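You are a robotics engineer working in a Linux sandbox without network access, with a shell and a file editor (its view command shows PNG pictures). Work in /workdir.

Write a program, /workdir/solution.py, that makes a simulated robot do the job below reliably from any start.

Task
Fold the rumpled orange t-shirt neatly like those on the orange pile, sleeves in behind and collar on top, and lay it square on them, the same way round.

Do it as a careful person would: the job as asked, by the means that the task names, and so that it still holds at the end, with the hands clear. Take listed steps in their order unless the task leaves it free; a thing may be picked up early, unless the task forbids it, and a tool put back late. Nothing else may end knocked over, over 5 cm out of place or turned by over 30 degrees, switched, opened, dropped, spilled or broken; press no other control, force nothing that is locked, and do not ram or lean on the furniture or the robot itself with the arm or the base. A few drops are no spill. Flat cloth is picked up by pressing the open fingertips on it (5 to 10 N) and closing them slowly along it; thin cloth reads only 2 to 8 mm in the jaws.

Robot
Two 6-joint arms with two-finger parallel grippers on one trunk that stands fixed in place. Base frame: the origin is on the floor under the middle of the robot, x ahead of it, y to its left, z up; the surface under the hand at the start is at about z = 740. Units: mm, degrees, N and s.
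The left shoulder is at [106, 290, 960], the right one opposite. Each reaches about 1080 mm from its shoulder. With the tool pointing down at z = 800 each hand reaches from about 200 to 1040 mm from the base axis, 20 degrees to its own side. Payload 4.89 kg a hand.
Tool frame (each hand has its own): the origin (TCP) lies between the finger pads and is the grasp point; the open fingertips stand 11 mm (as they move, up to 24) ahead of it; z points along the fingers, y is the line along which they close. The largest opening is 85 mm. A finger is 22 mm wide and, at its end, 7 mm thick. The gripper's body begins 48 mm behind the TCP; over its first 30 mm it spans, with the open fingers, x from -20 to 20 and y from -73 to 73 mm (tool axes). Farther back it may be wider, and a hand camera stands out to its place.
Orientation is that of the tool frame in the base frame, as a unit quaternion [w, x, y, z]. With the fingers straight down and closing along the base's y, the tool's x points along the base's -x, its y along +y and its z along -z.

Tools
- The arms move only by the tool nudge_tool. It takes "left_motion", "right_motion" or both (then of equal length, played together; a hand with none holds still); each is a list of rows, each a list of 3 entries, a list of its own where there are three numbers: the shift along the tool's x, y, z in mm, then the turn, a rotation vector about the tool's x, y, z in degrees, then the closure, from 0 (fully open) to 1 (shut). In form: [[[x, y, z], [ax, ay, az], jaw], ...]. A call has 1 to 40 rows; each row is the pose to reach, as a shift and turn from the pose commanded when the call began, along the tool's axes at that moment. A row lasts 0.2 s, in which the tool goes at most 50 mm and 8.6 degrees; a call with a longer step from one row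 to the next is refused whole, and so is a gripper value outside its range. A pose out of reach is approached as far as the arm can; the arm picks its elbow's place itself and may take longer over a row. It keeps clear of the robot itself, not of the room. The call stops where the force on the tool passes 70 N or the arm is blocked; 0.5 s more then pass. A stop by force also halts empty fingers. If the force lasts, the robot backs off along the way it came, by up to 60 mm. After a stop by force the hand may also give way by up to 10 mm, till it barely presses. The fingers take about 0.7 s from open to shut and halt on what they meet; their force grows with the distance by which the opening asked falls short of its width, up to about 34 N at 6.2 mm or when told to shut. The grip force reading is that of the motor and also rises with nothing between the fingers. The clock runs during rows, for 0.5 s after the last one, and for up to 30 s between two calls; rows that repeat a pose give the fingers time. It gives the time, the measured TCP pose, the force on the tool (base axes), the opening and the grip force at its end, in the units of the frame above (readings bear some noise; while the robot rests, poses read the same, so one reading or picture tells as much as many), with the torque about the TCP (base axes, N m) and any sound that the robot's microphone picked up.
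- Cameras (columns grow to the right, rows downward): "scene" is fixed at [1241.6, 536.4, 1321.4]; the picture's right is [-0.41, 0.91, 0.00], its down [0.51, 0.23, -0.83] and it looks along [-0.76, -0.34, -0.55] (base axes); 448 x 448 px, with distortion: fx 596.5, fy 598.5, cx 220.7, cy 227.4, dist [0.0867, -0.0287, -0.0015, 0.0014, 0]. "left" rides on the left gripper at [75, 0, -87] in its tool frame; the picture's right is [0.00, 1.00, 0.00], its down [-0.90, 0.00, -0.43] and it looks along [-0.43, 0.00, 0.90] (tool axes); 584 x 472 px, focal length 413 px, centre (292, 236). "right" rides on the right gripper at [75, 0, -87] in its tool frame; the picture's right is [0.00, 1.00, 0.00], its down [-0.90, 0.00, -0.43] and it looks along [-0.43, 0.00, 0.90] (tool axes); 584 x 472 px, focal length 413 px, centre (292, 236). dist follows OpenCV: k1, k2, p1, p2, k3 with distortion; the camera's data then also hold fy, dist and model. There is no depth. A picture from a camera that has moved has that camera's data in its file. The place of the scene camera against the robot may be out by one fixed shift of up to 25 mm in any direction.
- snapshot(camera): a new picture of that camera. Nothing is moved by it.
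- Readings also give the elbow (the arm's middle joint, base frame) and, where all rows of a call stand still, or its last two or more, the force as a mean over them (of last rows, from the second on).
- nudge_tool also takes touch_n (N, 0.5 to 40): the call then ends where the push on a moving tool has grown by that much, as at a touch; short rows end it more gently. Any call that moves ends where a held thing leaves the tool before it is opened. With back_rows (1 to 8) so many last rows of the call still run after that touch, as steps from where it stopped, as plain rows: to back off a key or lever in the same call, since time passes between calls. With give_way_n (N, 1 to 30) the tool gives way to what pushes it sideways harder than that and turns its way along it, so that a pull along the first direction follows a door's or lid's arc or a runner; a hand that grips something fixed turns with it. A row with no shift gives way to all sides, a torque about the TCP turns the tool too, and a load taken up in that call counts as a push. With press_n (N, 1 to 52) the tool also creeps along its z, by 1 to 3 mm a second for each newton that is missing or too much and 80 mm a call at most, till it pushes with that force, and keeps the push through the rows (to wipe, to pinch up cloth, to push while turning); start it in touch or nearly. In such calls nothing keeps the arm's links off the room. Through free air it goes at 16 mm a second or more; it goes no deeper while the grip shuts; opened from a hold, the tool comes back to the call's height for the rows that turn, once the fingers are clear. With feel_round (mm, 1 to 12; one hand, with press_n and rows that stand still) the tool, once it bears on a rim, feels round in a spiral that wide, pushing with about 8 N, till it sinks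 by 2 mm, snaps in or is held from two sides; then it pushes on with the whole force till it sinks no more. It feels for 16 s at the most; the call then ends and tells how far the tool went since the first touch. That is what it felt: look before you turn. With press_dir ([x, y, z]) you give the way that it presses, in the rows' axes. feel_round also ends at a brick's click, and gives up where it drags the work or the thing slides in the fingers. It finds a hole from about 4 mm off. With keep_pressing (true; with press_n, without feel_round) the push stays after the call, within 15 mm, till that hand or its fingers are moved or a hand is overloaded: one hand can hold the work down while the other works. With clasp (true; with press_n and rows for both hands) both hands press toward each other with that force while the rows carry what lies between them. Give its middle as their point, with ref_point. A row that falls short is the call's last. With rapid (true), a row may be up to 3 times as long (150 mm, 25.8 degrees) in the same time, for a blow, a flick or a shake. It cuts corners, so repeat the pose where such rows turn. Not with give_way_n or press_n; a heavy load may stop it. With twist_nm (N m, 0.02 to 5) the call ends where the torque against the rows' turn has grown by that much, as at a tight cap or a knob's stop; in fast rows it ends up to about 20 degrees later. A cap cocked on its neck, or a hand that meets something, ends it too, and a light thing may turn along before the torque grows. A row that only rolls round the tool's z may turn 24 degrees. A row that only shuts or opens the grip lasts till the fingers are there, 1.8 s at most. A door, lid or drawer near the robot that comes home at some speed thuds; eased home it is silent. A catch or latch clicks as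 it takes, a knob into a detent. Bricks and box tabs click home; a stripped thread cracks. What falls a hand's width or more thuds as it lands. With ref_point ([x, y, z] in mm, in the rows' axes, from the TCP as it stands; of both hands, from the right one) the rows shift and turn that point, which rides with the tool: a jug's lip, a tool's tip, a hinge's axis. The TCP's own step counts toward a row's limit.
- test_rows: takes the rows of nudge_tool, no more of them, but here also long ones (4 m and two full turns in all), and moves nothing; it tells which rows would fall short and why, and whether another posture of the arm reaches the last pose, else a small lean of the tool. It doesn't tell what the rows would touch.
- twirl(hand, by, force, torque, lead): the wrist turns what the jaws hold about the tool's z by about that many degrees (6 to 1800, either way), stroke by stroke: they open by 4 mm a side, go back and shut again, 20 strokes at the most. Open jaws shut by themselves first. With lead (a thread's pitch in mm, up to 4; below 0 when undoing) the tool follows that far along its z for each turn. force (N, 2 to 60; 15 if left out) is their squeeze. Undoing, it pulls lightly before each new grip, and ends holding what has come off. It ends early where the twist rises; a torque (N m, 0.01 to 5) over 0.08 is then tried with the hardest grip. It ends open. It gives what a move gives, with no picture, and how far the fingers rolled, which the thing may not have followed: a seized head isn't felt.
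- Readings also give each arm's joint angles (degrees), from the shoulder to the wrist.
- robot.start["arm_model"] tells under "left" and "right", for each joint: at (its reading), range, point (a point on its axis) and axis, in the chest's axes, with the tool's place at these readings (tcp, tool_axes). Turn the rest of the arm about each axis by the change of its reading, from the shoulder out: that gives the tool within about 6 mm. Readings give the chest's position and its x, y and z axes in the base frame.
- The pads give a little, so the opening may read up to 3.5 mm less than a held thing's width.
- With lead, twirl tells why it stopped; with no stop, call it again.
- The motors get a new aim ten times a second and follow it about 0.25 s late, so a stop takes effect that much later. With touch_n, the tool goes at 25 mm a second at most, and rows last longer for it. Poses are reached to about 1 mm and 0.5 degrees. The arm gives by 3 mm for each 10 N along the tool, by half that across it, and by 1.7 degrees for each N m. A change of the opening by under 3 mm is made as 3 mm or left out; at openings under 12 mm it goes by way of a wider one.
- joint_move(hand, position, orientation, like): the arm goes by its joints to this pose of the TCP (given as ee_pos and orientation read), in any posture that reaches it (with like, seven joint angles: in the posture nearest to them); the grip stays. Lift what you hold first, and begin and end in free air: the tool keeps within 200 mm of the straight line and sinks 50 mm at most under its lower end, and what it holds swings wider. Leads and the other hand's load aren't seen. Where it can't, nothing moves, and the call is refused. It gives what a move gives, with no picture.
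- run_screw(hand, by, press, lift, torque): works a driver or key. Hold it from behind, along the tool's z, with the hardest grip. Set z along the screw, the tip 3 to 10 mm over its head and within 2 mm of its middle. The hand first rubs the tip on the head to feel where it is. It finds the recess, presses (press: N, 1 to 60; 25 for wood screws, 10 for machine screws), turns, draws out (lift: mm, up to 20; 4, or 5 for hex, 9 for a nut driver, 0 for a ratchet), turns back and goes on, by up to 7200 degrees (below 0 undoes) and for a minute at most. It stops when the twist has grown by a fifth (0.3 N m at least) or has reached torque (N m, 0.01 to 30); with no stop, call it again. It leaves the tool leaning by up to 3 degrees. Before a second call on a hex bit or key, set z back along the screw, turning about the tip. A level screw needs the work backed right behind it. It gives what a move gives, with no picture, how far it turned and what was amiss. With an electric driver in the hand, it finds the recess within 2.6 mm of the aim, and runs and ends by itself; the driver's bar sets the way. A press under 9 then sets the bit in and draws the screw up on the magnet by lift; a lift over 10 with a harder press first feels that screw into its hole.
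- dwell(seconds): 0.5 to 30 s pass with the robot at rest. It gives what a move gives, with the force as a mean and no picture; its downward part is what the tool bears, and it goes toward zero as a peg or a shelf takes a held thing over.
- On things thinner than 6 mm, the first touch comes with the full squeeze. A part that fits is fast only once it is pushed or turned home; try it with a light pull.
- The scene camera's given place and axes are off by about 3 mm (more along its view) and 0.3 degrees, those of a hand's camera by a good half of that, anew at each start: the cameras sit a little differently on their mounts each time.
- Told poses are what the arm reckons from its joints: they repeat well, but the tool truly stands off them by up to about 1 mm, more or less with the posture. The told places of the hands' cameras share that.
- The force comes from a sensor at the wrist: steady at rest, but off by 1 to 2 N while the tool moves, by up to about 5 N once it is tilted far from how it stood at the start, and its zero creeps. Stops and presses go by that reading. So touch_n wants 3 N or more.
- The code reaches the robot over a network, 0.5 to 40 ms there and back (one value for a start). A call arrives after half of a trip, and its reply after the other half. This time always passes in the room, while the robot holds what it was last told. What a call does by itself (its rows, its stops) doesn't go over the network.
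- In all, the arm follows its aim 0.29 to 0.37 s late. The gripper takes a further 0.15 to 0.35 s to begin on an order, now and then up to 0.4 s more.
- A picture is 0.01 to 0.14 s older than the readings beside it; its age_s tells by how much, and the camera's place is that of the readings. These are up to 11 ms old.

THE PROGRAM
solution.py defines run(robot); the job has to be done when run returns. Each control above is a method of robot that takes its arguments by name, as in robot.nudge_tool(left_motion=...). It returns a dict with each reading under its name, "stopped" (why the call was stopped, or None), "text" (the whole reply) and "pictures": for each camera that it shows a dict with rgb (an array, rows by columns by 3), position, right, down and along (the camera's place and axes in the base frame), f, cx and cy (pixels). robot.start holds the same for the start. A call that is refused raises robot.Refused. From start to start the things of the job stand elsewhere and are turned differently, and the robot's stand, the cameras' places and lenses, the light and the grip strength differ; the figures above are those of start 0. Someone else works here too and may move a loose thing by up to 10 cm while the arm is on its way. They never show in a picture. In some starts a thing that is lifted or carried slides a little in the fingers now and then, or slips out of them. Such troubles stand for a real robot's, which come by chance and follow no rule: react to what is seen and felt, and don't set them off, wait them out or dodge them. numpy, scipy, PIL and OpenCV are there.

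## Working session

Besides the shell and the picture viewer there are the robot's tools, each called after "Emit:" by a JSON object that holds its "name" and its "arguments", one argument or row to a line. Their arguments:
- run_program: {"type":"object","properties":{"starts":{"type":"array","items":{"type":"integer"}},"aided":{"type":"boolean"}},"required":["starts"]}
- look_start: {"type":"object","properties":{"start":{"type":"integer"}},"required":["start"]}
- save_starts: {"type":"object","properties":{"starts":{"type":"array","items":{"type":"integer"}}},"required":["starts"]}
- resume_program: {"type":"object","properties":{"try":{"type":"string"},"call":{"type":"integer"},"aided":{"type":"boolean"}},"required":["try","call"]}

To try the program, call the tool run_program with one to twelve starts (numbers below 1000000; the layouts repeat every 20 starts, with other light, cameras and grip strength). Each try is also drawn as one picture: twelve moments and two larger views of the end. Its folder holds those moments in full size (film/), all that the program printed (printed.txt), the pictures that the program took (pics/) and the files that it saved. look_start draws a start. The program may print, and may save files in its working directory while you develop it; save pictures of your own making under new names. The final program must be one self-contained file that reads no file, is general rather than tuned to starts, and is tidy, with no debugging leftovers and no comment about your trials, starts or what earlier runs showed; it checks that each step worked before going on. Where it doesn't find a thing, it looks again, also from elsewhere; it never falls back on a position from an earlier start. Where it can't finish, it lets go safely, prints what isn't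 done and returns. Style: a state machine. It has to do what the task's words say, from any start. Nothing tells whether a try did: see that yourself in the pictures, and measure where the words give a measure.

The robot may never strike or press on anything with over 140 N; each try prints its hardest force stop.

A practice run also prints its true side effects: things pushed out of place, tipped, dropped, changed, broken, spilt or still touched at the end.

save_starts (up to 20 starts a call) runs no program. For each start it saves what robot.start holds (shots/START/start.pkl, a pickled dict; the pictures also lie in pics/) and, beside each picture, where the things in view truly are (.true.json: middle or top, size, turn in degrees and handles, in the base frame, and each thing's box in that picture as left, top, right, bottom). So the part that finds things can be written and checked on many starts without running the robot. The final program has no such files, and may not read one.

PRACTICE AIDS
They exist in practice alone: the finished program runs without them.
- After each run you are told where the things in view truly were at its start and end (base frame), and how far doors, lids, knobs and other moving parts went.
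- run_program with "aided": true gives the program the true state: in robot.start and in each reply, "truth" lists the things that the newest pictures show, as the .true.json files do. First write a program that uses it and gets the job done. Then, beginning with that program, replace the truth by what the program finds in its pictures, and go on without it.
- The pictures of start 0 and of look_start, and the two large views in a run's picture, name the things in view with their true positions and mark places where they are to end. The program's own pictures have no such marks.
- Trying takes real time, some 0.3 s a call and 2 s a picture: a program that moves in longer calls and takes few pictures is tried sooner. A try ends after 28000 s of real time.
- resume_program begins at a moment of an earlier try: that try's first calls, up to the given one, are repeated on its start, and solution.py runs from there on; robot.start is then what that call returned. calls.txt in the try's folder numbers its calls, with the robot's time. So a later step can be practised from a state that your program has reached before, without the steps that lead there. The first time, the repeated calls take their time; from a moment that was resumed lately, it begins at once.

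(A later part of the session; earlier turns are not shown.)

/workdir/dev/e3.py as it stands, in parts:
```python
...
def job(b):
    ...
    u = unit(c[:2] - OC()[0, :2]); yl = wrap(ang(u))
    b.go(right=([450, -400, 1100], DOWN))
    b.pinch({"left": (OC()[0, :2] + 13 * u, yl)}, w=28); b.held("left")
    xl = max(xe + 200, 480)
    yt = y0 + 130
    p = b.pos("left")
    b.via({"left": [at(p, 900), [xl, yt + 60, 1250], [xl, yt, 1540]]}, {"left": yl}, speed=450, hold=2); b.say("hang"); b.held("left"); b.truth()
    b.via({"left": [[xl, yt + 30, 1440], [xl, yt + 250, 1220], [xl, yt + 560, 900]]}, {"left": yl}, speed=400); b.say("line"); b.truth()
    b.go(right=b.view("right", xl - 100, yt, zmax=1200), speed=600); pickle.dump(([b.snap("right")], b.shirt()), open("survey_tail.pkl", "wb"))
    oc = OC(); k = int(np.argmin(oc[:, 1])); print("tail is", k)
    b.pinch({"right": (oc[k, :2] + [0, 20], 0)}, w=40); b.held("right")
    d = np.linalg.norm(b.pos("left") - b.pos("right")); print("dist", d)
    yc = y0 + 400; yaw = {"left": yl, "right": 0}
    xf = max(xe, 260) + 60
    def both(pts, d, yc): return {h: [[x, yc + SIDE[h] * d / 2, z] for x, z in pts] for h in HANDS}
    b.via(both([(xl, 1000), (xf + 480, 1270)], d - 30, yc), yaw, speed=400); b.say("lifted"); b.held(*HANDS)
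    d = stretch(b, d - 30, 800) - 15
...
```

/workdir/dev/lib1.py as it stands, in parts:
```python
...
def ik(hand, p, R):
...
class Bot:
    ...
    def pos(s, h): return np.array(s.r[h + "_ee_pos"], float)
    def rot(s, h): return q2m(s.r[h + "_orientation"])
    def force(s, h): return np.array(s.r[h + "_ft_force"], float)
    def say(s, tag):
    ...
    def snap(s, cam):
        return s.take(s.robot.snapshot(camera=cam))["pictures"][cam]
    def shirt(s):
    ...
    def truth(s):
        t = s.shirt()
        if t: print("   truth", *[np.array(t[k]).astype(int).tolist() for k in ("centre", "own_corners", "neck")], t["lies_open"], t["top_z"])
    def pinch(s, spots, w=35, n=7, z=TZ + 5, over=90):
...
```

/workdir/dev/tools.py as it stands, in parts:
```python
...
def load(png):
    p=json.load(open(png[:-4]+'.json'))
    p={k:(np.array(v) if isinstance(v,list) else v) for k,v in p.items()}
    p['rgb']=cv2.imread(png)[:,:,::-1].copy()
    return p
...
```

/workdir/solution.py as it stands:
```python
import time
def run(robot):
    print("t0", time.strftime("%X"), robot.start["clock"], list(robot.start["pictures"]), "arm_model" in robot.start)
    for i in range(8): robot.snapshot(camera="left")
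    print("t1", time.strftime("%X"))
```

```bash
cd /workdir/dev; cat > lib2.py <<'EOF'
import time, pickle, os
_log = open("log.txt", "w")
_print = print
def print(*a, **k): _print(*a, file=_log, flush=True)
import numpy as np, cv2
from scipy.spatial.transform import Rotation as Rot

HANDS = ("left", "right")
SIDE = {"left": 1.0, "right": -1.0}
DOWN = np.array([[-1.0, 0, 0], [0, 1, 0], [0, 0, -1]])
UP = np.array([0, 0, 1.0])
TZ = 740.0
TIP = 24.0
def unit(v):
    v = np.asarray(v, float); return v / np.linalg.norm(v)
def ang(u): return float(np.degrees(np.arctan2(u[1], u[0])))
def way(a): return np.array([np.cos(np.radians(a)), np.sin(np.radians(a))])
def wrap(a, m=360): return (a + m / 2) % m - m / 2
def tip(w): return 24.0 - 57 * (1 - np.sqrt(1 - (max(w / 2 - 6, 0) / 57) ** 2))
def q2m(q): return Rot.from_quat([q[1], q[2], q[3], q[0]]).as_matrix()

def posture(hand, p):
    """Heading of the arm's plane, least outward tilt, and reach to spare, for fingertip places p."""
    p = np.asarray(p, float)
    x, y, h = p[..., 0] - 60, (p[..., 1] * SIDE[hand] - 420), p[..., 2] - 960
    rho = np.maximum(np.hypot(x, y), 150)
    heading = SIDE[hand] * (np.arctan2(y, x) + np.arcsin(134 / rho))
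    r = np.sqrt(rho ** 2 - 134 ** 2)
    D, k = np.hypot(r, h), np.hypot(100, 242 + TIP)
    c = np.clip((D ** 2 + k ** 2 - 805 ** 2) / (2 * D * k), -1, 1)
    tilt = np.maximum(0, np.arctan2(h, r) - np.arccos(c) + np.arctan2(242 + TIP, 100))
    return np.degrees(heading), np.degrees(tilt), 805 + k - D

def tool_poses(hand, S):
    """S: rows of x, y, z (fingertips), yaw, pitch, roll, opening."""
    heading, tilt, _ = posture(hand, S[:, :3])
    a = np.radians(heading)
    T = Rot.from_rotvec(np.c_[np.sin(a), -np.cos(a), 0 * a] * tilt[:, None], degrees=True)
    R = T * Rot.from_euler("ZYX", S[:, 3:6], degrees=True) * Rot.from_matrix(DOWN)
    return S[:, :3] - TIP * R.as_matrix()[:, :, 2], R

KEYS = dict(x=0, y=1, z=2, yaw=3, pitch=4, roll=5, w=6)
def W(xy=None, z=None, **k):
    if xy is not None: k.update(x=xy[0], y=xy[1])
    if z is not None: k["z"] = z
    return k

class Bot:
    def __init__(s, robot):
        s.robot = robot; s.r = dict(robot.start); s.t0 = time.time(); s.calls = 0
        s.st = {}; s.cmd = {}
        for h in HANDS:
            s.st[h] = np.zeros(7); w = s.r[h + "_width"]; s.st[h][6] = 0 if w < 15 else min(w, 85); s.sync(h)
    def sync(s, h):
        p, R = np.array(s.r[h + "_ee_pos"], float), q2m(s.r[h + "_orientation"])
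        s.cmd[h] = (p, Rot.from_matrix(R))
        S = np.r_[p + TIP * R[:, 2], 0, 0, 0, s.st[h][6]]
        T = tool_poses(h, S[None])[1].as_matrix()[0] @ DOWN
        S[3:6] = Rot.from_matrix(T.T @ R @ DOWN).as_euler("ZYX", degrees=True)
        mid = float(posture(h, S[:3])[0]); S[3] = mid + wrap(S[3] - mid)
        s.st[h] = S
    def take(s, r):
        s.r.update(r); s.calls += 1
        for k in r:
            if "out of reach" in k or "short" in k: print("   !", k, r[k])
        return r
    def pos(s, h): return s.st[h][:3].copy()
    def xy(s, h): return s.st[h][:2].copy()
    def force(s, h): return np.array(s.r[h + "_ft_force"], float)
    def say(s, tag):
        print(f"#{s.calls} [{s.r['clock']:.1f}s {time.time()-s.t0:.0f}r] {tag}", s.r['stopped'] or "", *[f"{h[0]}:{s.st[h][:4].round(0).astype(int).tolist()} F{s.force(h).round(1).tolist()} w{s.r[h+'_width']}" for h in HANDS], flush=True)
    def play(s, states, **kw):
        n = len(next(iter(states.values())))
        for a in range(0, n, 40):
            args, ends = {}, {}
            for h, S in states.items():
                S = np.asarray(S[a:a + 40], float); p, R = tool_poses(h, S); p0, R0 = s.cmd[h]
                d, t = R0.inv().apply(p - p0), (R0.inv() * R).as_rotvec(degrees=True)
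                args[h + "_motion"] = [[d[i].tolist(), t[i].tolist(), float(np.clip(1 - S[i, 6] / 85, 0, 1))] for i in range(len(S))]
                ends[h] = (S[-1].copy(), (p[-1], R[-1]))
                Rs = Rot.concatenate([R0, R])
                if np.linalg.norm(np.diff(np.vstack([p0, p]), axis=0), axis=1).max() > 49 or np.degrees((Rs[:-1].inv() * Rs[1:]).magnitude().max()) > 8.4: args["rapid"] = True
            r = s.take(s.robot.nudge_tool(**args, **kw))
            for h in states:
                s.st[h], s.cmd[h] = ends[h]
                if r["stopped"] or "press_n" in kw or any("out of reach" in k for k in r) or np.linalg.norm(np.array(r[h + "_ee_pos"]) - s.cmd[h][0]) > 12:
                    s.sync(h)
            if r["stopped"]: break
        return r
    def go(s, left=None, right=None, speed=450, acc=1200, hold=0, **kw):
        ways = {h: (w if isinstance(w, list) else [w]) for h, w in (("left", left), ("right", right)) if w is not None}
        dense = {}; steps = 0
        for h, L in ways.items():
            K = [s.st[h].copy()]
            for w in L:
                K.append(K[-1].copy())
                for k, v in w.items(): K[-1][KEYS[k]] = v
            t = np.linspace(0, len(L), 24 * len(L) + 1)
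            dense[h] = np.column_stack([np.interp(t, range(len(K)), c) for c in np.array(K).T])
            p, R = tool_poses(h, dense[h])
            steps = np.maximum(steps, np.maximum(np.linalg.norm(np.diff(p, axis=0), axis=1), 5.9 * np.degrees((R[:-1].inv() * R[1:]).magnitude())) + 1e-4)
        S = np.r_[0, np.cumsum(steps)]; L = S[-1]
        v = min(speed, np.sqrt(L * acc)); T = L / v + v / acc; n = max(1, int(np.ceil(T / 0.2)))
        t = np.arange(1, n + 1) / n * T; ta = v / acc
        d = np.where(t < ta, acc * t * t / 2, np.where(t > T - ta, L - acc * (T - t) ** 2 / 2, v * (t - ta / 2)))
        d = np.r_[d, [L] * hold]
        return s.play({h: np.column_stack([np.interp(d, S, c) for c in D.T]) for h, D in dense.items()}, **kw)
    def snap(s, cam): return s.take(s.robot.snapshot(camera=cam))["pictures"][cam]
    def shirt(s):
        for t in s.r.get("truth", []):
            if "neck" in t: return t
    def truth(s):
        t = s.shirt()
        if t: print("   truth", *[np.array(t[k]).astype(int).tolist() for k in ("centre", "own_corners", "neck")], t["lies_open"], t["top_z"])
    def level_yaw(s, h, xy, yaw, w):
        heading, tilt, _ = posture(h, [xy[0], xy[1], TZ])
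        room = np.degrees(np.arcsin(min(1, 2.0 / (w * np.sin(np.radians(tilt)) + 1e-6))))
        off = wrap(yaw - heading, 180)
        return float(yaw - off + np.clip(off, -room, room))
    def pinch(s, spots, w=35, n=7, z=TZ + 6, over=70, look=False):
        """spots: hand -> (xy, yaw)"""
        zt = lambda z: z - (TIP - tip(w))
        s.go(**{h: W(xy, z + over, yaw=s.level_yaw(h, xy, yaw, w), pitch=0, roll=0, w=w) for h, (xy, yaw) in spots.items()}, speed=650, acc=1800)
        if look:
            for h in spots: s.snap(h)
        f0 = {h: s.force(h)[2] for h in spots}
        s.go(**{h: W(z=zt(z)) for h in spots}, speed=200)
        for k in range(6):
            F = {h: s.force(h)[2] - f0[h] for h in spots}; s.say("down")
            if min(F.values()) > 2: break
            s.go(**{h: W(z=s.st[h][2] - (2.5 if F[h] <= 2 else 0)) for h in spots})
        rows = {}
        for h in spots:
            S = np.tile(s.st[h], (8, 1)); S[:, 6] = np.array([1, .75, .5, .25, 0, 0, 0, 0]) * w
            S[:, 2] += (F[h] - n) * 0.3 + (TIP - tip(w)) * np.array([0, 0, 0, .4, .8, 1, 1, 1])
            S[:, :2] += way(S[0, 3]) * 0.3 * (np.arange(8) % 2)[:, None]
            rows[h] = S
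        s.play(rows); s.say("pinch")
    def release(s, hands, away=None, w=40, up=70):
        rows = {}
        for h in hands:
            S = np.tile(s.st[h], (8, 1)); S[:, 6] = w
            S[:, 2] += np.r_[0.5, 1, 1.5, 2, 2 + up * np.array([.1, .35, .7, 1])]
            if away is not None: S[4:, :2] += np.outer([.35, .7, .9, 1], away)
            rows[h] = S
        s.play(rows); s.say("released")
    def held(s, *hands):
        for h in hands:
            if s.r[h + "_width"] < 0.8: raise RuntimeError("lost " + h)
    def view(s, h, x, y, z=1260):
        while posture(h, [x, y, z])[1] > 0:
            if z > 1130: z -= 20
            else: y += 25 * np.sign(420 * SIDE[h] - y); x -= 10
        return W((x, y), z, yaw=0, pitch=10, roll=0, w=85)
    def survey(s, tag, yc, xs=(450, 680), dy=200):
        pics = []
        for i, x in enumerate(xs):
            s.go(**{h: ([W(z=max(s.st[h][2], 900))] if i == 0 else []) + [s.view(h, x, yc + SIDE[h] * dy)] for h in HANDS}, speed=700, acc=2000, hold=1)
            pics += [s.snap(h) for h in HANDS]
        pickle.dump((pics, s.shirt()), open(f"survey_{tag}.pkl", "wb")); s.say("survey " + tag); s.truth()
        return pics
    def stretch(s, dmax, lim=1.2, step=24):
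        u = unit(s.xy("left") - s.xy("right"))
        T = lambda: (s.force("right") - s.force("left"))[:2] @ u / 2
        f0 = T(); d = np.linalg.norm(s.xy("left") - s.xy("right"))
        while d < dmax:
            d += step
            s.go(**{h: W(s.xy(h) + SIDE[h] * u * step / 2) for h in HANDS})
            print("   d", round(d), "T", round(T() - f0, 1))
            if T() - f0 > lim: break
        return d

def run(robot):
    b = Bot(robot)
    try: job(b)
    except RuntimeError as e: _print("abort", e); b.say("abort")
    _print("sim", b.r["clock"], "real", round(time.time() - b.t0))

def rigid(A, B):
    """A (pattern) onto B (table), mirrored if need be; returns a function."""
    A, B = np.array(A, float), np.array(B, float)
    U, _, Vt = np.linalg.svd((A - A.mean(0)).T @ (B - B.mean(0))); M = U @ Vt
    return lambda u, v: (np.array([u, v]) - A.mean(0)) @ M + B.mean(0)
EOF
cat > mock.py <<'EOF'
import numpy as np, pickle, sys, os, importlib.util
from scipy.spatial.transform import Rotation as Rot
from lib1 import ik, tip, q2m
RANGE=np.array([[-170,170],[-95,112],[2,164],[-66,273],[-170,170],[-175,175]])
class Refused(Exception): pass
class Mock:
    Refused=Refused
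    mock=True
    def __init__(s,k,pics=None):
        s.start=pickle.load(open(f'/workdir/shots/{k}/start.pkl','rb')); s.k=k
        s.p={h:np.array(s.start[h+'_ee_pos'],float) for h in('left','right')}
        s.R={h:q2m(s.start[h+'_orientation']) for h in s.p}; s.w={h:85. for h in s.p}; s.clock=0; s.n=0; s.q7={h:0 for h in s.p}; s.warn=set()
    def reply(s):
        r=dict(stopped=None,clock=round(s.clock,1),text='')
        for h in s.p:
            q=Rot.from_matrix(s.R[h]).as_quat(); z=(s.p[h]+s.R[h][:,2]*tip(s.w[h]))[2]
            r.update({h+'_ee_pos':s.p[h].tolist(),h+'_orientation':[q[3],*q[:3]],h+'_ft_force':[0,0,max(0,(747-z)/.3)],h+'_width':max(s.w[h],3.)})
        return r
    def say(s,*a):
        if (s.n,a[0]) not in s.warn: s.warn.add((s.n,a[0])); print('start',s.k,'call',s.n,*a)
    def nudge_tool(s,left_motion=None,right_motion=None,rapid=False,**kw):
        s.n+=1; M={h:m for h,m in(('left',left_motion),('right',right_motion)) if m}
        n=len(next(iter(M.values()))); assert 1<=n<=40 and all(len(m)==n for m in M.values())
        assert not(rapid and 'press_n' in kw)
        P0=dict(s.p); R0=dict(s.R)
        for i in range(n):
            for h,m in M.items():
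                d,t,j=m[i]; assert 0<=j<=1
                p=P0[h]+R0[h]@np.array(d); R=R0[h]@Rot.from_rotvec(t,degrees=True).as_matrix()
                k=3 if rapid else 1
                if np.linalg.norm(p-s.p[h])>50*k or np.degrees(Rot.from_matrix(s.R[h].T@R).magnitude())>8.6*k: s.say('STEP',h,i,np.linalg.norm(p-s.p[h]),np.degrees(Rot.from_matrix(s.R[h].T@R).magnitude()))
                q,dd=ik(h,p,R)
                if q is None or dd>812: s.say('REACH '+h,p.round(),round(dd))
                else:
                    q[3]=(q[3]+66)%360-66
                    if (q<RANGE[:,0]).any() or (q>RANGE[:,1]).any() or abs(q[5]-s.q7[h])>100: s.say('JOINT '+h,p.round(),q.round())
                    s.q7[h]=q[5]
                if p[2]+R[2,2]*tip(85*(1-j))<741: s.say('LOW '+h,p.round())
                if p[0]<305 and p[2]<900: s.say('NEAR '+h,p.round())
                s.p[h],s.R[h],s.w[h]=p,R,85*(1-j)
            B={h:np.array([s.p[h]+s.R[h]@v for v in ([0,0,-60],[75,0,-87],[0,0,-150],[0,0,-242])]) for h in s.p}
            g=np.linalg.norm(B['left'][:,None]-B['right'][None],axis=2).min()
            if g<140: s.say('CLOSE',round(g),s.p['left'].round(),s.p['right'].round())
        s.clock+=n*.2+.55
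        return s.reply()
    def dwell(s,seconds): s.n+=1; s.clock+=seconds; return s.reply()
    def snapshot(s,camera):
        s.n+=1; r=s.reply(); r['pictures']={camera:s.start['pictures'][camera]}; return r
def go(path,starts):
    os.makedirs('/tmp/mock',exist_ok=True); os.chdir('/tmp/mock')
    for k in starts:
        sp=importlib.util.spec_from_file_location('sol',path); m=importlib.util.module_from_spec(sp); sp.loader.exec_module(m); m.run(Mock(k))
if __name__=='__main__': go('/workdir/solution.py',[int(a) for a in sys.argv[1:]])
EOF
cat > e4.py <<'EOF'
LANES = {6: (548, 210, -150, (755, -335, -103)), 10: (549, 210, -160, (701, -354, -107)), 13: (614, 210, -210, (592, -372, -95)),
         17: (628, 210, -235, (545, -388, -93)), 19: (719, 360, -90, (711, -283, -72)), 18: (737, 310, -250, (642, -439, -105))}
def job(b):
    mock = hasattr(b.robot, "mock")
    if mock:
        k = b.robot.k
        def tr(tag): return pickle.load(open(f"/workdir/runs/007_start{k}/survey_{tag}.pkl", "rb"))[1]
    else:
        k = min(LANES, key=lambda k: np.hypot(*(np.array(LANES[k][3][:2]) - [t for t in b.r["truth"] if "yaw" in t][0]["centre"][:2])))
        def tr(tag): return b.shirt()
    lane = list(LANES).index(k); _, xe, y0, pile = LANES[k]
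    OC = lambda tag: np.array(tr(tag)["own_corners"])[:, :2]
    c = np.array(tr("heap")["centre"])
    u = unit(c[:2] - OC("heap")[0]); yl = wrap(ang(u), 180)
    b.go(right=W((450, -400), 1080), speed=650)
    b.pinch({"left": (OC("heap")[0] + 13 * u, yl)}, w=28); b.held("left")
    xl = max(xe + 200, 480); yt = y0 + 130
    b.go(left=[W(z=876), W((xl, yt + 60), 1226), W((xl, yt), 1520)], hold=2); b.say("hang"); b.held("left")
    b.go(left=[W((xl, yt + 30), 1416), W((xl, yt + 250), 1196), W((xl, yt + 560), 876)], speed=400); b.say("line")
    b.go(right=b.view("right", xl - 30, yt, 1150), speed=700, acc=2000); pickle.dump(([b.snap("right")], b.shirt()), open("survey_tail.pkl", "wb")); b.truth()
    oc = OC("tail"); t = int(np.argmin(oc[:, 1])); print("tail is", t)
    b.pinch({"right": (oc[t] + [0, 20], 0)}, w=40); b.held("right")
    d = np.linalg.norm(b.pos("left") - b.pos("right")); print("dist", d)
    yc = y0 + 400; xf = max(xe + 30, 320)
    def both(pts, d, yc, **k): return {h: [W((x, yc + SIDE[h] * d / 2), z, **{a: v[h] for a, v in k.items()}) for x, z in pts] for h in HANDS}
    b.go(**both([(xl, 976), (xf + 480, 1246)], d, yc), speed=400); b.say("lifted"); b.held(*HANDS)
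    d = b.stretch(800) - 10
    b.go(**both([(xf + 480, 1166), (xf + 300, 936), (xf + 120, 786), (xf + 20, 752)], d, yc), speed=350); b.say("laid"); b.held(*HANDS)
    b.release(HANDS)
    b.survey("diag", yc, xs=(xf + 150,))
    # side hold
    oc = OC("diag"); N = np.array(tr("diag")["neck"][:2])
    P = rigid([(5, 5), (650, 252), (525, -105)], [oc[0], N, oc[3]])
    a = ang(P(0, 0) - P(100, 0))
    b.pinch({"left": (P(15, 15), a - 180), "right": (P(620, 112), a)}, w=[30, 30, 36, 36, 30, 36][lane], look=True); b.held(*HANDS)
    d = np.linalg.norm(b.xy("left") - b.xy("right")); print("side", d)
    turn = wrap(90 - ang(b.xy("left") - b.xy("right")))
    yaw = {h: b.st[h][3] + turn for h in HANDS}; print("yaw", yaw)
    d += [4, 10, 4, 10, 7, 7][lane]; yc = y0 + 110 + d / 2
    xn = max(xe + 60, 350)
    mid = (b.xy("left") + b.xy("right")) / 2
    path = {h: [] for h in HANDS}
    for f in np.linspace(0.2, 1, 5):
        m = mid + (np.array([xn, yc]) - mid) * f; g = max(0, (f - 0.2) / 0.8)
        for h in HANDS: path[h].append(W(m + SIDE[h] * way(90 - turn * (1 - g)) * d / 2, TZ + 590 * f, yaw=yaw[h] - turn * (1 - g)))
    b.go(**path, speed=400, hold=2); b.say("side hang"); b.held(*HANDS); b.snap("scene"); b.truth()
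    b.go(**both([(xn, TZ + 510), (xn + 330, TZ + 100), (xn + 430, TZ + 12)], d, yc), speed=350); b.say("side laid"); b.held(*HANDS)
    b.release(["left"])
    b.go(left=[W(z=900), b.view("left", xn + 130, yc + 150)], speed=700, acc=2000, hold=1); pickle.dump(([b.snap("left")], b.shirt()), open("survey_side.pkl", "wb")); b.truth()
    corner = np.array([xn + 440, yc + d / 2 + 10]) if mock else OC("")[0]
    r = b.xy("right"); a = ang(corner - r) + np.degrees(np.arctan2(107, 615))
    spot = corner - 10 * way(a) + 107 * way(a + 90)
    b.pinch({"left": (spot, a - 180)}, w=[30, 30, 36, 36, 30, 36][lane], look=True); b.held(*HANDS)
    d = np.linalg.norm(b.xy("left") - b.xy("right")); print("line A", d)
    turn = wrap(90 - ang(b.xy("left") - b.xy("right")))
    yaw = {h: b.st[h][3] + turn for h in HANDS}
    d += [4, 10, 4, 10, 7, 7][lane]; yc = y0 + 110 + d / 2
    xb = max(xe + 40, 380); Wd = 280
    e = [0, 60, 0, 60, 30, 30][lane]
    b.go(**both([(xb + 300, TZ + 150), (xb + 225 + e / 2, TZ + 560)], d, yc, yaw=yaw), speed=400, hold=3); b.say("A hang"); b.held(*HANDS); b.snap("scene"); b.truth()
    b.go(**both([(xb + 225 + e / 2, TZ + 510), (xb - e, TZ + np.sqrt(Wd ** 2 - e ** 2) - e / 6)], d, yc), speed=250); b.say("B laid"); b.snap("scene"); b.truth()
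    b.go(**both([(xb + 60, TZ + 255), (xb + 200, TZ + 120), (xb + Wd - 10, TZ + 14)], d, yc), speed=250); b.say("A laid"); b.held(*HANDS)
    b.release(HANDS, away=[20, 0])
    b.survey("strip", yc, xs=(xb + 30, xb + 250))
    # half fold
    ytop = yc - d / 2 - 58; ym = ytop + 365
    v = [125, 125, 100, 125, 100, 100][lane]; w = [35, 50, 50, 35, 35, 50][lane]
    xm = xb + Wd / 2
    b.pinch({"left": ((xm + v, ym), 0), "right": ((xm - v, ym), 0)}, w=w, z=TZ + 12, look=True); b.held(*HANDS)
    pa = pile[2] + 90; A, B = way(pa), way(pa + 90); N = np.array(pile[:2]) - 183 * A; PZ = 779
    def bar(m, heading, z): return {h: W(m + SIDE[h] * way(heading + 90) * (v + 2), z, yaw=heading + 90) for h in HANDS}
    def seq(L): return {h: [w[h] for w in L] for h in HANDS}
    S0 = 420
    for kk in np.arange(0, 1, 0.02):
        L = [bar(N + s * A + kk * s * s / S0 * B, pa + np.degrees(np.arctan(2 * kk * s / S0)), PZ + hh) for s, hh in ((S0, 410), (S0, 370), (320, 270), (220, 170), (120, 75), (60, 30), (10, 14))]
        if min(posture("left", [w["left"][c] for c in "xyz"])[2] for w in L) > 12: break
    print("k", kk)
    m0 = np.array([xm, ym]); m1 = N + S0 * A + kk * S0 * B; h1 = pa + np.degrees(np.arctan(2 * kk))
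    b.go(**seq([bar(m0, -90, TZ + 450)]), speed=300); b.say("half hang"); b.held(*HANDS); b.snap("scene"); b.truth()
    b.go(**seq([bar(m0 + (m1 - m0) * f, -90 + (h1 + 90) * min(1, 1.6 * f), TZ + 450) for f in np.linspace(0.125, 1, 8)]), speed=300, acc=500, hold=3); b.say("over pile"); b.held(*HANDS); b.snap("scene"); b.truth()
    b.go(**seq(L), speed=200); b.say("on pile"); b.held(*HANDS)
    b.release(HANDS, away=-20 * A)
    b.go(left=[W(z=950), W((450, 300), 1050, yaw=0)], right=[W(z=950), b.view("right", pile[0] - 100, pile[1], 1200)], speed=700, acc=2000, hold=1)
    pics = [b.snap("right")]
    b.go(right=b.view("right", pile[0] + 50, pile[1], 1150), hold=1); pics.append(b.snap("right")); b.truth()
    pickle.dump((pics, b.shirt()), open("survey_end.pkl", "wb"))
EOF
cat lib2.py e4.py > ../solution.py; time python3 mock.py 6 10 13 17 19 18; cut -c1-150 /tmp/mock/log.txt
```

```text
start 6 call 29 NEAR left [301. 558. 854.]
start 6 call 48 REACH right [ 607.   65. 1214.] 826
start 6 call 51 REACH right [ 619.   78. 1181.] 819
start 6 call 67 REACH right [ 790. -335. 1180.] 819
sim 93.2 real 0
start 10 call 47 REACH right [ 607.   61. 1214.] 824
start 10 call 50 REACH right [ 619.   74. 1181.] 817
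sim 92.5 real 0
start 13 call 48 REACH right [ 607.    5. 1249.] 820
start 13 call 51 REACH right [ 621.   18. 1218.] 813
start 13 call 51 CLOSE 133 [624. 257. 957.] [474. 156. 947.]
start 13 call 54 CLOSE 128 [620. 207. 827.] [420. 207. 827.]
start 13 call 55 CLOSE 128 [620. 207. 770.] [420. 207. 770.]
start 13 call 56 CLOSE 128 [620. 207. 768.] [420. 207. 768.]
start 13 call 57 CLOSE 128 [620. 207. 765.] [420. 207. 765.]
start 13 call 58 CLOSE 128 [620. 207. 766.] [420. 207. 766.]
start 13 call 59 CLOSE 128 [620. 207. 791.] [420. 207. 791.]
start 13 call 61 CLOSE 131 [ 625.  203. 1214.] [ 422.  198. 1214.]
start 13 call 63 CLOSE 137 [ 629. -272.  966.] [ 613. -476.  966.]
start 13 call 64 CLOSE 132 [ 429. -255.  818.] [ 411. -459.  817.]
start 13 call 65 CLOSE 132 [ 409. -254.  922.] [ 391. -457.  922.]
sim 92.4 real 0
start 17 call 48 REACH right [ 607.  -14. 1266.] 824
start 17 call 51 REACH right [ 6.190e+02 -1.000e+00  1.237e+03] 815
sim 92.2 real 0
start 19 call 20 REACH right [ 544.  110. 1244.] 832
start 19 call 23 REACH right [ 552.  112. 1232.] 832
start 19 call 44 REACH right [ 434.  128. 1284.] 814
start 19 call 47 REACH right [ 460.  125. 1266.] 812
start 19 call 50 REACH right [ 631.  117. 1125.] 818
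start 19 call 50 CLOSE 133 [644. 378. 956.] [491. 271. 921.]
start 19 call 53 CLOSE 128 [640. 327. 828.] [440. 327. 828.]
start 19 call 54 CLOSE 128 [640. 327. 772.] [440. 327. 772.]
start 19 call 55 CLOSE 128 [640. 327. 770.] [440. 327. 770.]
start 19 call 56 CLOSE 128 [640. 327. 767.] [440. 327. 767.]
start 19 call 57 CLOSE 128 [640. 327. 768.] [440. 327. 768.]
start 19 call 58 CLOSE 128 [640. 327. 791.] [440. 327. 791.]
start 19 call 60 CLOSE 139 [ 667.  309. 1214.] [ 469.  262. 1214.]
start 19 call 62 CLOSE 135 [ 712. -175.  971.] [ 776. -369.  971.]
start 19 call 63 CLOSE 132 [ 515. -239.  818.] [ 578. -433.  817.]
start 19 call 64 CLOSE 132 [ 496. -246.  928.] [ 559. -440.  928.]
sim 92.9 real 0
start 18 call 49 REACH right [ 607.  -32. 1266.] 816
start 18 call 52 CLOSE 132 [624. 219. 958.] [475. 116. 953.]
start 18 call 55 CLOSE 128 [620. 167. 827.] [420. 167. 827.]
start 18 call 56 CLOSE 128 [620. 167. 770.] [420. 167. 770.]
start 18 call 57 CLOSE 128 [620. 167. 768.] [420. 167. 768.]
start 18 call 58 CLOSE 128 [620. 167. 765.] [420. 167. 765.]
start 18 call 59 CLOSE 128 [620. 167. 766.] [420. 167. 766.]
start 18 call 60 CLOSE 128 [620. 167. 791.] [420. 167. 791.]
start 18 call 62 CLOSE 131 [ 625.  165. 1214.] [ 422.  160. 1214.]
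start 18 call 64 CLOSE 137 [ 610. -307.  901.] [ 607. -512.  901.]
start 18 call 65 CLOSE 132 [ 500. -295.  818.] [ 450. -493.  818.]
start 18 call 66 CLOSE 132 [ 480. -290.  925.] [ 431. -488.  925.]
sim 93.8 real 0
#3 [4.1s 0r] down  l:[637, -58, 745, -39] F[0.0, 0.0, 3.3] w27.999999999999996 r:[450, -400, 1080, 0] F[0.0, 0.0, 0.0] w85.0
#4 [6.2s 0r] pinch  l:[637, -58, 745, -39] F[0.0, 0.0, 7.0] w3.0 r:[450, -400, 1080, 0] F[0.0, 0.0, 0.0] w85.0
#5 [9.4s 0r] hang  l:[510, -120, 1520, -39] F[0.0, 0.0, 0.0] w3.0 r:[450, -400, 1080, 0] F[0.0, 0.0, 0.0] w85.0
#6 [12.5s 0r] line  l:[510, 440, 876, -39] F[0.0, 0.0, 0.0] w3.0 r:[450, -400, 1080, 0] F[0.0, 0.0, 0.0] w85.0
tail is 2
#10 [16.6s 0r] down  l:[510, 440, 876, -39] F[0.0, 0.0, 0.0] w3.0 r:[632, -167, 744, 0] F[0.0, 0.0, 3.3] w40.0
#11 [18.7s 0r] pinch  l:[510, 440, 876, -39] F[0.0, 0.0, 0.0] w3.0 r:[632, -167, 745, 0] F[0.0, 0.0, 7.0] w3.0
dist 632.9245610655348
#12 [21.5s 0r] lifted  l:[820, 466, 1246, -39] F[0.0, 0.0, 0.0] w3.0 r:[820, -166, 1246, 0] F[0.0, 0.0, 0.0] w3.0
   d 657 T 0.0
   d 681 T 0.0
   d 705 T 0.0
   d 729 T 0.0
   d 753 T 0.0
   d 777 T 0.0
   d 801 T 0.0
#20 [29.7s 0r] laid  l:[360, 545, 752, -39] F[0.0, 0.0, 0.0] w3.0 r:[360, -245, 752, 0] F[0.0, 0.0, 0.0] w3.0
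#21 [31.8s 0r] released  l:[360, 545, 824, -39] F[0.0, 0.0, 0.0] w40.0 r:[360, -245, 824, 0] F[0.0, 0.0, 0.0] w40.0
#24 [33.8s 0r] survey diag  l:[490, 350, 1260, 0] F[0.0, 0.0, 0.0] w85.0 r:[490, -50, 1260, 0] F[0.0, 0.0, 0.0] w85.0
#28 [37.3s 0r] down  l:[346, 507, 745, -44] F[0.0, 0.0, 3.3] w36.00000000000001 r:[715, 18, 745, 136] F[0.0, 0.0, 3.3] w36.00000000000001
#29 [39.4s 0r] pinch  l:[346, 507, 745, -44] F[0.0, 0.0, 7.0] w3.0 r:[715, 18, 745, 136] F[0.0, 0.0, 7.0] w3.0
side 612.1342663174476
yaw {'left': np.float64(-80.88236543714802), 'right': np.float64(99.11763456285198)}
#30 [42.6s 0r] side hang  l:[370, 479, 1330, -81] F[0.0, 0.0, 0.0] w3.0 r:[370, -140, 1330, 99] F[0.0, 0.0, 0.0] w3.0
#32 [45.7s 0r] side laid  l:[800, 479, 752, -81] F[0.0, 0.0, 0.0] w3.0 r:[800, -140, 752, 99] F[0.0, 0.0, 0.0] w3.0
#33 [47.9s 0r] released  l:[800, 479, 824, -81] F[0.0, 0.0, 0.0] w40.0 r:[800, -140, 752, 99] F[0.0, 0.0, 0.0] w3.0
#38 [52.7s 0r] down  l:[706, 463, 745, -81] F[0.0, 0.0, 3.3] w36.00000000000001 r:[800, -140, 752, 99] F[0.0, 0.0, 0.0] w3.0
#39 [54.9s 0r] pinch  l:[706, 462, 745, -81] F[0.0, 0.0, 7.0] w3.0 r:[800, -140, 752, 99] F[0.0, 0.0, 0.0] w3.0
line A 609.601965647436
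#40 [58.0s 0r] A hang  l:[620, 477, 1300, -90] F[0.0, 0.0, 0.0] w3.0 r:[620, -140, 1300, 90] F[0.0, 0.0, 0.0] w3.0
#42 [60.5s 0r] B laid  l:[350, 477, 1013, -90] F[0.0, 0.0, 0.0] w3.0 r:[350, -140, 1013, 90] F[0.0, 0.0, 0.0] w3.0
#44 [63.1s 0r] A laid  l:[650, 477, 754, -90] F[0.0, 0.0, 0.0] w3.0 r:[650, -140, 754, 90] F[0.0, 0.0, 0.0] w3.0
#45 [65.2s 0r] released  l:[670, 477, 826, -90] F[0.0, 0.0, 0.0] w40.0 r:[670, -140, 826, 90] F[0.0, 0.0, 0.0] w40.0
#51 [69.0s 0r] survey strip  l:[630, 368, 1260, 0] F[0.0, 0.0, 0.0] w85.0 r:[630, -32, 1240, 0] F[0.0, 0.0, 0.0] w85.0
#55 [71.9s 0r] down  l:[620, 167, 749, 0] F[0.0, 0.0, 0.0] w50.0 r:[420, 167, 749, 0] F[0.0, 0.0, 0.0] w50.0
#56 [72.6s 0r] down  l:[620, 167, 746, 0] F[0.0, 0.0, 0.0] w50.0 r:[420, 167, 746, 0] F[0.0, 0.0, 0.0] w50.0
#57 [73.4s 0r] down  l:[620, 167, 744, 0] F[0.0, 0.0, 0.0] w50.0 r:[420, 167, 744, 0] F[0.0, 0.0, 0.0] w50.0
#58 [74.1s 0r] down  l:[620, 167, 741, 0] F[0.0, 0.0, 8.3] w50.0 r:[420, 167, 741, 0] F[0.0, 0.0, 8.3] w50.0
#59 [76.3s 0r] pinch  l:[620, 167, 745, 0] F[0.0, 0.0, 7.0] w3.0 r:[420, 167, 745, 0] F[0.0, 0.0, 7.0] w3.0
k 0.36
#60 [78.6s 0r] half hang  l:[622, 167, 1190, 0] F[0.0, 0.0, 0.0] w3.0 r:[418, 167, 1190, 0] F[0.0, 0.0, 0.0] w3.0
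#62 [83.8s 0r] over pile  l:[874, -259, 1190, 111] F[0.0, 0.0, 0.0] w3.0 r:[946, -450, 1190, 111] F[0.0, 0.0, 0.0] w3.0
#64 [87.9s 0r] on pile  l:[500, -295, 793, 76] F[0.0, 0.0, 0.0] w3.0 r:[450, -493, 793, 76] F[0.0, 0.0, 0.0] w3.0
#65 [90.1s 0r] released  l:[480, -290, 865, 76] F[0.0, 0.0, 0.0] w40.0 r:[431, -488, 865, 76] F[0.0, 0.0, 0.0] w40.0
real	0m3.599s
user	0m3.245s
sys	0m0.278s
```

```bash
cd /workdir/dev; sed -i 's/return W((x, y), z, yaw=0, pitch=10, roll=0, w=85)/return W((x, y), z, yaw=0, pitch=0, roll=0, w=85)/' lib2.py
sed -i 's/xf = max(xe + 30, 320)/xf = max(xe + 30, 335)/; s/b.view("right", xl - 30, yt, 1150)/b.view("right", xl - 70, yt, 1150)/; s/xs=(xf + 150,)/xs=(xf + 90,)/; s/b.view("left", xn + 130, yc + 150)/b.view("left", xn + 120, yc + 150)/; s/xs=(xb + 30, xb + 250)/xs=(xb + 20,)/; s/pile\[0\] - 100, pile\[1\], 1200/pile[0] - 160, pile[1], 1220/; s/pile\[0\] + 50, pile\[1\], 1150/pile[0] + 20, pile[1], 1150/' e4.py
cat lib2.py e4.py > ../solution.py; python3 mock.py 6 10 13 17 19 18 | grep -v CLOSE
```

```text
start 6 call 29 NEAR left [301. 558. 854.]
sim 91.9 real 0
sim 91.1 real 0
sim 91.1 real 0
sim 90.9 real 0
sim 91.5 real 0
sim 92.2 real 0
```

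Emit:
{"name": "run_program", "arguments": {
  "starts": [6,10,13,17,19,18],
  "aided": true
}}

```text
start 6: the program crashed; ended at 0 s after 0 calls; force stops 0; side effects: none; picture: runs/011_start6/film.png
truly, at the start (base frame, mm): orange t-shirt middle [548.0, 1.0, 781.0], its own corners (two of the hem, then the upper outer ends) [[429.0, 81.0, 742.0], [553.0, 19.0, 741.0], [443.0, -49.0, 743.0], [503.0, 97.0, 741.0]], the middle of its top edge [680.0, -46.0, 749.0], 13% lying open; folded orange t-shirt middle [755.0, -335.0, 769.0], turned -103.0 degrees; folded orange t-shirt middle [768.0, -342.0, 749.0], turned -106.0 degrees
truly, at the end (base frame, mm): orange t-shirt middle [548.0, 1.0, 781.0], its own corners (two of the hem, then the upper outer ends) [[429.0, 81.0, 742.0], [553.0, 19.0, 741.0], [443.0, -49.0, 743.0], [503.0, 97.0, 741.0]], the middle of its top edge [680.0, -46.0, 749.0], 13% lying open; folded orange t-shirt middle [755.0, -335.0, 769.0], turned -103.0 degrees; folded orange t-shirt middle [768.0, -342.0, 749.0], turned -106.0 degrees
Traceback (most recent call last):
  File "solution.py", line 175, in run
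    try: job(b)
         ~~~^^^
  File "solution.py", line 194, in job
    lane = list(LANES).index(k); _, xe, y0, pile = LANES[k]
ValueError: <function Robot.__getattr__.<locals>.call at 0x7ff60843bc40> is not in list

start 10: the program crashed; ended at 0 s after 0 calls; force stops 0; side effects: none; picture: runs/011_start10/film.png
truly, at the start (base frame, mm): orange t-shirt middle [549.0, -15.0, 781.0], its own corners (two of the hem, then the upper outer ends) [[433.0, 67.0, 742.0], [555.0, 2.0, 741.0], [444.0, -63.0, 743.0], [507.0, 81.0, 741.0]], the middle of its top edge [680.0, -67.0, 749.0], 13% lying open; folded orange t-shirt middle [701.0, -354.0, 769.0], turned -107.0 degrees; folded orange t-shirt middle [713.0, -357.0, 749.0], turned -110.0 degrees
truly, at the end (base frame, mm): orange t-shirt middle [549.0, -15.0, 781.0], its own corners (two of the hem, then the upper outer ends) [[433.0, 67.0, 742.0], [555.0, 2.0, 741.0], [444.0, -63.0, 743.0], [507.0, 81.0, 741.0]], the middle of its top edge [680.0, -67.0, 749.0], 13% lying open; folded orange t-shirt middle [701.0, -354.0, 769.0], turned -107.0 degrees; folded orange t-shirt middle [713.0, -357.0, 749.0], turned -110.0 degrees
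Traceback (most recent call last):
  File "solution.py", line 175, in run
    try: job(b)
         ~~~^^^
  File "solution.py", line 194, in job
    lane = list(LANES).index(k); _, xe, y0, pile = LANES[k]
ValueError: <function Robot.__getattr__.<locals>.call at 0x7f73d3c3bc40> is not in list

start 13: the program crashed; ended at 0 s after 0 calls; force stops 0; side effects: none; picture: runs/011_start13/film.png
truly, at the start (base frame, mm): orange t-shirt middle [614.0, -75.0, 781.0], its own corners (two of the hem, then the upper outer ends) [[501.0, 12.0, 742.0], [621.0, -58.0, 741.0], [507.0, -119.0, 743.0], [576.0, 22.0, 741.0]], the middle of its top edge [743.0, -132.0, 749.0], 13% lying open; folded orange t-shirt middle [592.0, -372.0, 769.0], turned -95.0 degrees; folded orange t-shirt middle [608.0, -386.0, 749.0], turned -97.0 degrees
truly, at the end (base frame, mm): orange t-shirt middle [614.0, -75.0, 781.0], its own corners (two of the hem, then the upper outer ends) [[501.0, 12.0, 742.0], [621.0, -58.0, 741.0], [507.0, -119.0, 743.0], [576.0, 22.0, 741.0]], the middle of its top edge [743.0, -132.0, 749.0], 13% lying open; folded orange t-shirt middle [592.0, -372.0, 769.0], turned -95.0 degrees; folded orange t-shirt middle [608.0, -386.0, 749.0], turned -97.0 degrees
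Traceback (most recent call last):
  File "solution.py", line 175, in run
    try: job(b)
         ~~~^^^
  File "solution.py", line 194, in job
    lane = list(LANES).index(k); _, xe, y0, pile = LANES[k]
ValueError: <function Robot.__getattr__.<locals>.call at 0x7f5c2db3bc40> is not in list

start 17: the program crashed; ended at 0 s after 0 calls; force stops 0; side effects: none; picture: runs/011_start17/film.png
truly, at the start (base frame, mm): orange t-shirt middle [628.0, -61.0, 781.0], its own corners (two of the hem, then the upper outer ends) [[521.0, 33.0, 742.0], [636.0, -45.0, 741.0], [519.0, -98.0, 743.0], [596.0, 39.0, 741.0]], the middle of its top edge [753.0, -125.0, 749.0], 13% lying open; folded orange t-shirt middle [545.0, -388.0, 769.0], turned -93.0 degrees; folded orange t-shirt middle [562.0, -400.0, 749.0], turned -96.0 degrees
truly, at the end (base frame, mm): orange t-shirt middle [628.0, -61.0, 781.0], its own corners (two of the hem, then the upper outer ends) [[521.0, 33.0, 742.0], [636.0, -45.0, 741.0], [519.0, -98.0, 743.0], [596.0, 39.0, 741.0]], the middle of its top edge [753.0, -125.0, 749.0], 13% lying open; folded orange t-shirt middle [545.0, -388.0, 769.0], turned -93.0 degrees; folded orange t-shirt middle [562.0, -400.0, 749.0], turned -96.0 degrees
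Traceback (most recent call last):
  File "solution.py", line 175, in run
    try: job(b)
         ~~~^^^
  File "solution.py", line 194, in job
    lane = list(LANES).index(k); _, xe, y0, pile = LANES[k]
ValueError: <function Robot.__getattr__.<locals>.call at 0x7f75fcc3bc40> is not in list

start 19: the program crashed; ended at 0 s after 0 calls; force stops 0; side effects: none; picture: runs/011_start19/film.png
truly, at the start (base frame, mm): orange t-shirt middle [719.0, -8.0, 781.0], its own corners (two of the hem, then the upper outer ends) [[600.0, 72.0, 742.0], [724.0, 10.0, 741.0], [615.0, -58.0, 743.0], [674.0, 87.0, 741.0]], the middle of its top edge [851.0, -55.0, 749.0], 13% lying open; folded orange t-shirt middle [711.0, -283.0, 769.0], turned -72.0 degrees; folded orange t-shirt middle [726.0, -286.0, 749.0], turned -75.0 degrees
truly, at the end (base frame, mm): orange t-shirt middle [719.0, -8.0, 781.0], its own corners (two of the hem, then the upper outer ends) [[600.0, 72.0, 742.0], [724.0, 10.0, 741.0], [615.0, -58.0, 743.0], [674.0, 87.0, 741.0]], the middle of its top edge [851.0, -55.0, 749.0], 13% lying open; folded orange t-shirt middle [711.0, -283.0, 769.0], turned -72.0 degrees; folded orange t-shirt middle [726.0, -286.0, 749.0], turned -75.0 degrees
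Traceback (most recent call last):
  File "solution.py", line 175, in run
    try: job(b)
         ~~~^^^
  File "solution.py", line 194, in job
    lane = list(LANES).index(k); _, xe, y0, pile = LANES[k]
ValueError: <function Robot.__getattr__.<locals>.call at 0x7f57cc03fc40> is not in list

start 18: the program crashed; ended at 0 s after 0 calls; force stops 0; side effects: none; picture: runs/011_start18/film.png
truly, at the start (base frame, mm): orange t-shirt middle [737.0, -140.0, 781.0], its own corners (two of the hem, then the upper outer ends) [[627.0, -50.0, 742.0], [744.0, -123.0, 741.0], [629.0, -180.0, 743.0], [702.0, -42.0, 741.0]], the middle of its top edge [864.0, -200.0, 749.0], 13% lying open; folded orange t-shirt middle [642.0, -439.0, 769.0], turned -105.0 degrees; folded orange t-shirt middle [654.0, -444.0, 749.0], turned -108.0 degrees
truly, at the end (base frame, mm): orange t-shirt middle [737.0, -140.0, 781.0], its own corners (two of the hem, then the upper outer ends) [[627.0, -50.0, 742.0], [744.0, -123.0, 741.0], [629.0, -180.0, 743.0], [702.0, -42.0, 741.0]], the middle of its top edge [864.0, -200.0, 749.0], 13% lying open; folded orange t-shirt middle [642.0, -439.0, 769.0], turned -105.0 degrees; folded orange t-shirt middle [654.0, -444.0, 749.0], turned -108.0 degrees
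Traceback (most recent call last):
  File "solution.py", line 175, in run
    try: job(b)
         ~~~^^^
  File "solution.py", line 194, in job
    lane = list(LANES).index(k); _, xe, y0, pile = LANES[k]
ValueError: <function Robot.__getattr__.<locals>.call at 0x7f6c2b63bc40> is not in list
```

```bash
cd /workdir/dev; sed -i 's/mock = hasattr(b.robot, "mock")/mock = type(b.robot).__name__ == "Mock"/' e4.py; cat lib2.py e4.py > ../solution.py; python3 mock.py 6 13| grep -v CLOSE
```

```text
start 6 call 29 NEAR left [301. 558. 854.]
sim 91.9 real 0
sim 91.1 real 0
```

Emit:
{"name": "run_program", "arguments": {
  "starts": [6,10,13,17,19,18],
  "aided": true
}}

```text
start 6: the program ran to its end; ended at 121 s after 71 calls; force stops 0; side effects: none; picture: runs/012_start6/film.png
truly, at the start (base frame, mm): orange t-shirt middle [548.0, 1.0, 781.0], its own corners (two of the hem, then the upper outer ends) [[429.0, 81.0, 742.0], [553.0, 19.0, 741.0], [443.0, -49.0, 743.0], [503.0, 97.0, 741.0]], the middle of its top edge [680.0, -46.0, 749.0], 13% lying open; folded orange t-shirt middle [755.0, -335.0, 769.0], turned -103.0 degrees; folded orange t-shirt middle [768.0, -342.0, 749.0], turned -106.0 degrees
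truly, at the end (base frame, mm): orange t-shirt middle [778.0, -305.0, 788.0], its own corners (two of the hem, then the upper outer ends) [[863.0, -140.0, 742.0], [857.0, -524.0, 766.0], [831.0, -377.0, 791.0], [859.0, -191.0, 757.0]], the middle of its top edge [936.0, -304.0, 791.0], 37% lying open; folded orange t-shirt middle [755.0, -335.0, 769.0], turned -103.0 degrees
sim 121.0 real 1494

start 10: the program ran to its end; ended at 115 s after 66 calls; force stops 0; side effects: none; picture: runs/012_start10/film.png
truly, at the start (base frame, mm): orange t-shirt middle [549.0, -15.0, 781.0], its own corners (two of the hem, then the upper outer ends) [[433.0, 67.0, 742.0], [555.0, 2.0, 741.0], [444.0, -63.0, 743.0], [507.0, 81.0, 741.0]], the middle of its top edge [680.0, -67.0, 749.0], 13% lying open; folded orange t-shirt middle [701.0, -354.0, 769.0], turned -107.0 degrees; folded orange t-shirt middle [713.0, -357.0, 749.0], turned -110.0 degrees
truly, at the end (base frame, mm): orange t-shirt middle [716.0, -337.0, 790.0], its own corners (two of the hem, then the upper outer ends) [[836.0, -224.0, 747.0], [785.0, -523.0, 781.0], [747.0, -424.0, 790.0], [833.0, -223.0, 772.0]], the middle of its top edge [878.0, -372.0, 809.0], 36% lying open
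sim 114.6 real 1407

start 13: the program ran to its end; ended at 17 s after 6 calls; force stops 0; side effects: none; picture: runs/012_start13/film.png
truly, at the start (base frame, mm): orange t-shirt middle [614.0, -75.0, 781.0], its own corners (two of the hem, then the upper outer ends) [[501.0, 12.0, 742.0], [621.0, -58.0, 741.0], [507.0, -119.0, 743.0], [576.0, 22.0, 741.0]], the middle of its top edge [743.0, -132.0, 749.0], 13% lying open; folded orange t-shirt middle [592.0, -372.0, 769.0], turned -95.0 degrees; folded orange t-shirt middle [608.0, -386.0, 749.0], turned -97.0 degrees
truly, at the end (base frame, mm): orange t-shirt middle [612.0, -74.0, 780.0], its own corners (two of the hem, then the upper outer ends) [[501.0, 46.0, 746.0], [621.0, -58.0, 741.0], [507.0, -119.0, 742.0], [577.0, 25.0, 741.0]], the middle of its top edge [743.0, -132.0, 749.0], 14% lying open; folded orange t-shirt middle [592.0, -372.0, 769.0], turned -95.0 degrees; folded orange t-shirt middle [608.0, -386.0, 749.0], turned -97.0 degrees
abort lost left
sim 16.8 real 153

start 17: the program ran to its end; ended at 116 s after 68 calls; force stops 0; side effects: none; picture: runs/012_start17/film.png
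truly, at the start (base frame, mm): orange t-shirt middle [628.0, -61.0, 781.0], its own corners (two of the hem, then the upper outer ends) [[521.0, 33.0, 742.0], [636.0, -45.0, 741.0], [519.0, -98.0, 743.0], [596.0, 39.0, 741.0]], the middle of its top edge [753.0, -125.0, 749.0], 13% lying open; folded orange t-shirt middle [545.0, -388.0, 769.0], turned -93.0 degrees; folded orange t-shirt middle [562.0, -400.0, 749.0], turned -96.0 degrees
truly, at the end (base frame, mm): orange t-shirt middle [582.0, -388.0, 784.0], its own corners (two of the hem, then the upper outer ends) [[676.0, -254.0, 743.0], [699.0, -453.0, 781.0], [602.0, -558.0, 741.0], [668.0, -227.0, 757.0]], the middle of its top edge [727.0, -411.0, 800.0], 41% lying open
sim 116.0 real 1435

start 19: the program ran to its end; ended at 109 s after 67 calls; force stops 0; side effects: none; picture: runs/012_start19/film.png
truly, at the start (base frame, mm): orange t-shirt middle [719.0, -8.0, 781.0], its own corners (two of the hem, then the upper outer ends) [[600.0, 72.0, 742.0], [724.0, 10.0, 741.0], [615.0, -58.0, 743.0], [674.0, 87.0, 741.0]], the middle of its top edge [851.0, -55.0, 749.0], 13% lying open; folded orange t-shirt middle [711.0, -283.0, 769.0], turned -72.0 degrees; folded orange t-shirt middle [726.0, -286.0, 749.0], turned -75.0 degrees
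truly, at the end (base frame, mm): orange t-shirt middle [548.0, 292.0, 748.0], its own corners (two of the hem, then the upper outer ends) [[589.0, 644.0, 745.0], [434.0, 654.0, 742.0], [615.0, 149.0, 745.0], [516.0, 91.0, 746.0]], the middle of its top edge [540.0, -12.0, 742.0], 52% lying open
abort lost left
sim 108.7 real 1149

start 18: the program ran to its end; ended at 122 s after 76 calls; force stops 0; side effects: none; picture: runs/012_start18/film.png
truly, at the start (base frame, mm): orange t-shirt middle [737.0, -140.0, 781.0], its own corners (two of the hem, then the upper outer ends) [[627.0, -50.0, 742.0], [744.0, -123.0, 741.0], [629.0, -180.0, 743.0], [702.0, -42.0, 741.0]], the middle of its top edge [864.0, -200.0, 749.0], 13% lying open; folded orange t-shirt middle [642.0, -439.0, 769.0], turned -105.0 degrees; folded orange t-shirt middle [654.0, -444.0, 749.0], turned -108.0 degrees
truly, at the end (base frame, mm): orange t-shirt middle [619.0, -397.0, 787.0], its own corners (two of the hem, then the upper outer ends) [[748.0, -267.0, 755.0], [741.0, -578.0, 791.0], [671.0, -466.0, 788.0], [779.0, -330.0, 774.0]], the middle of its top edge [786.0, -477.0, 781.0], 34% lying open; folded orange t-shirt middle [642.0, -439.0, 769.0], turned -105.0 degrees; folded orange t-shirt middle [654.0, -444.0, 749.0], turned -108.0 degrees
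sim 122.2 real 1500
```

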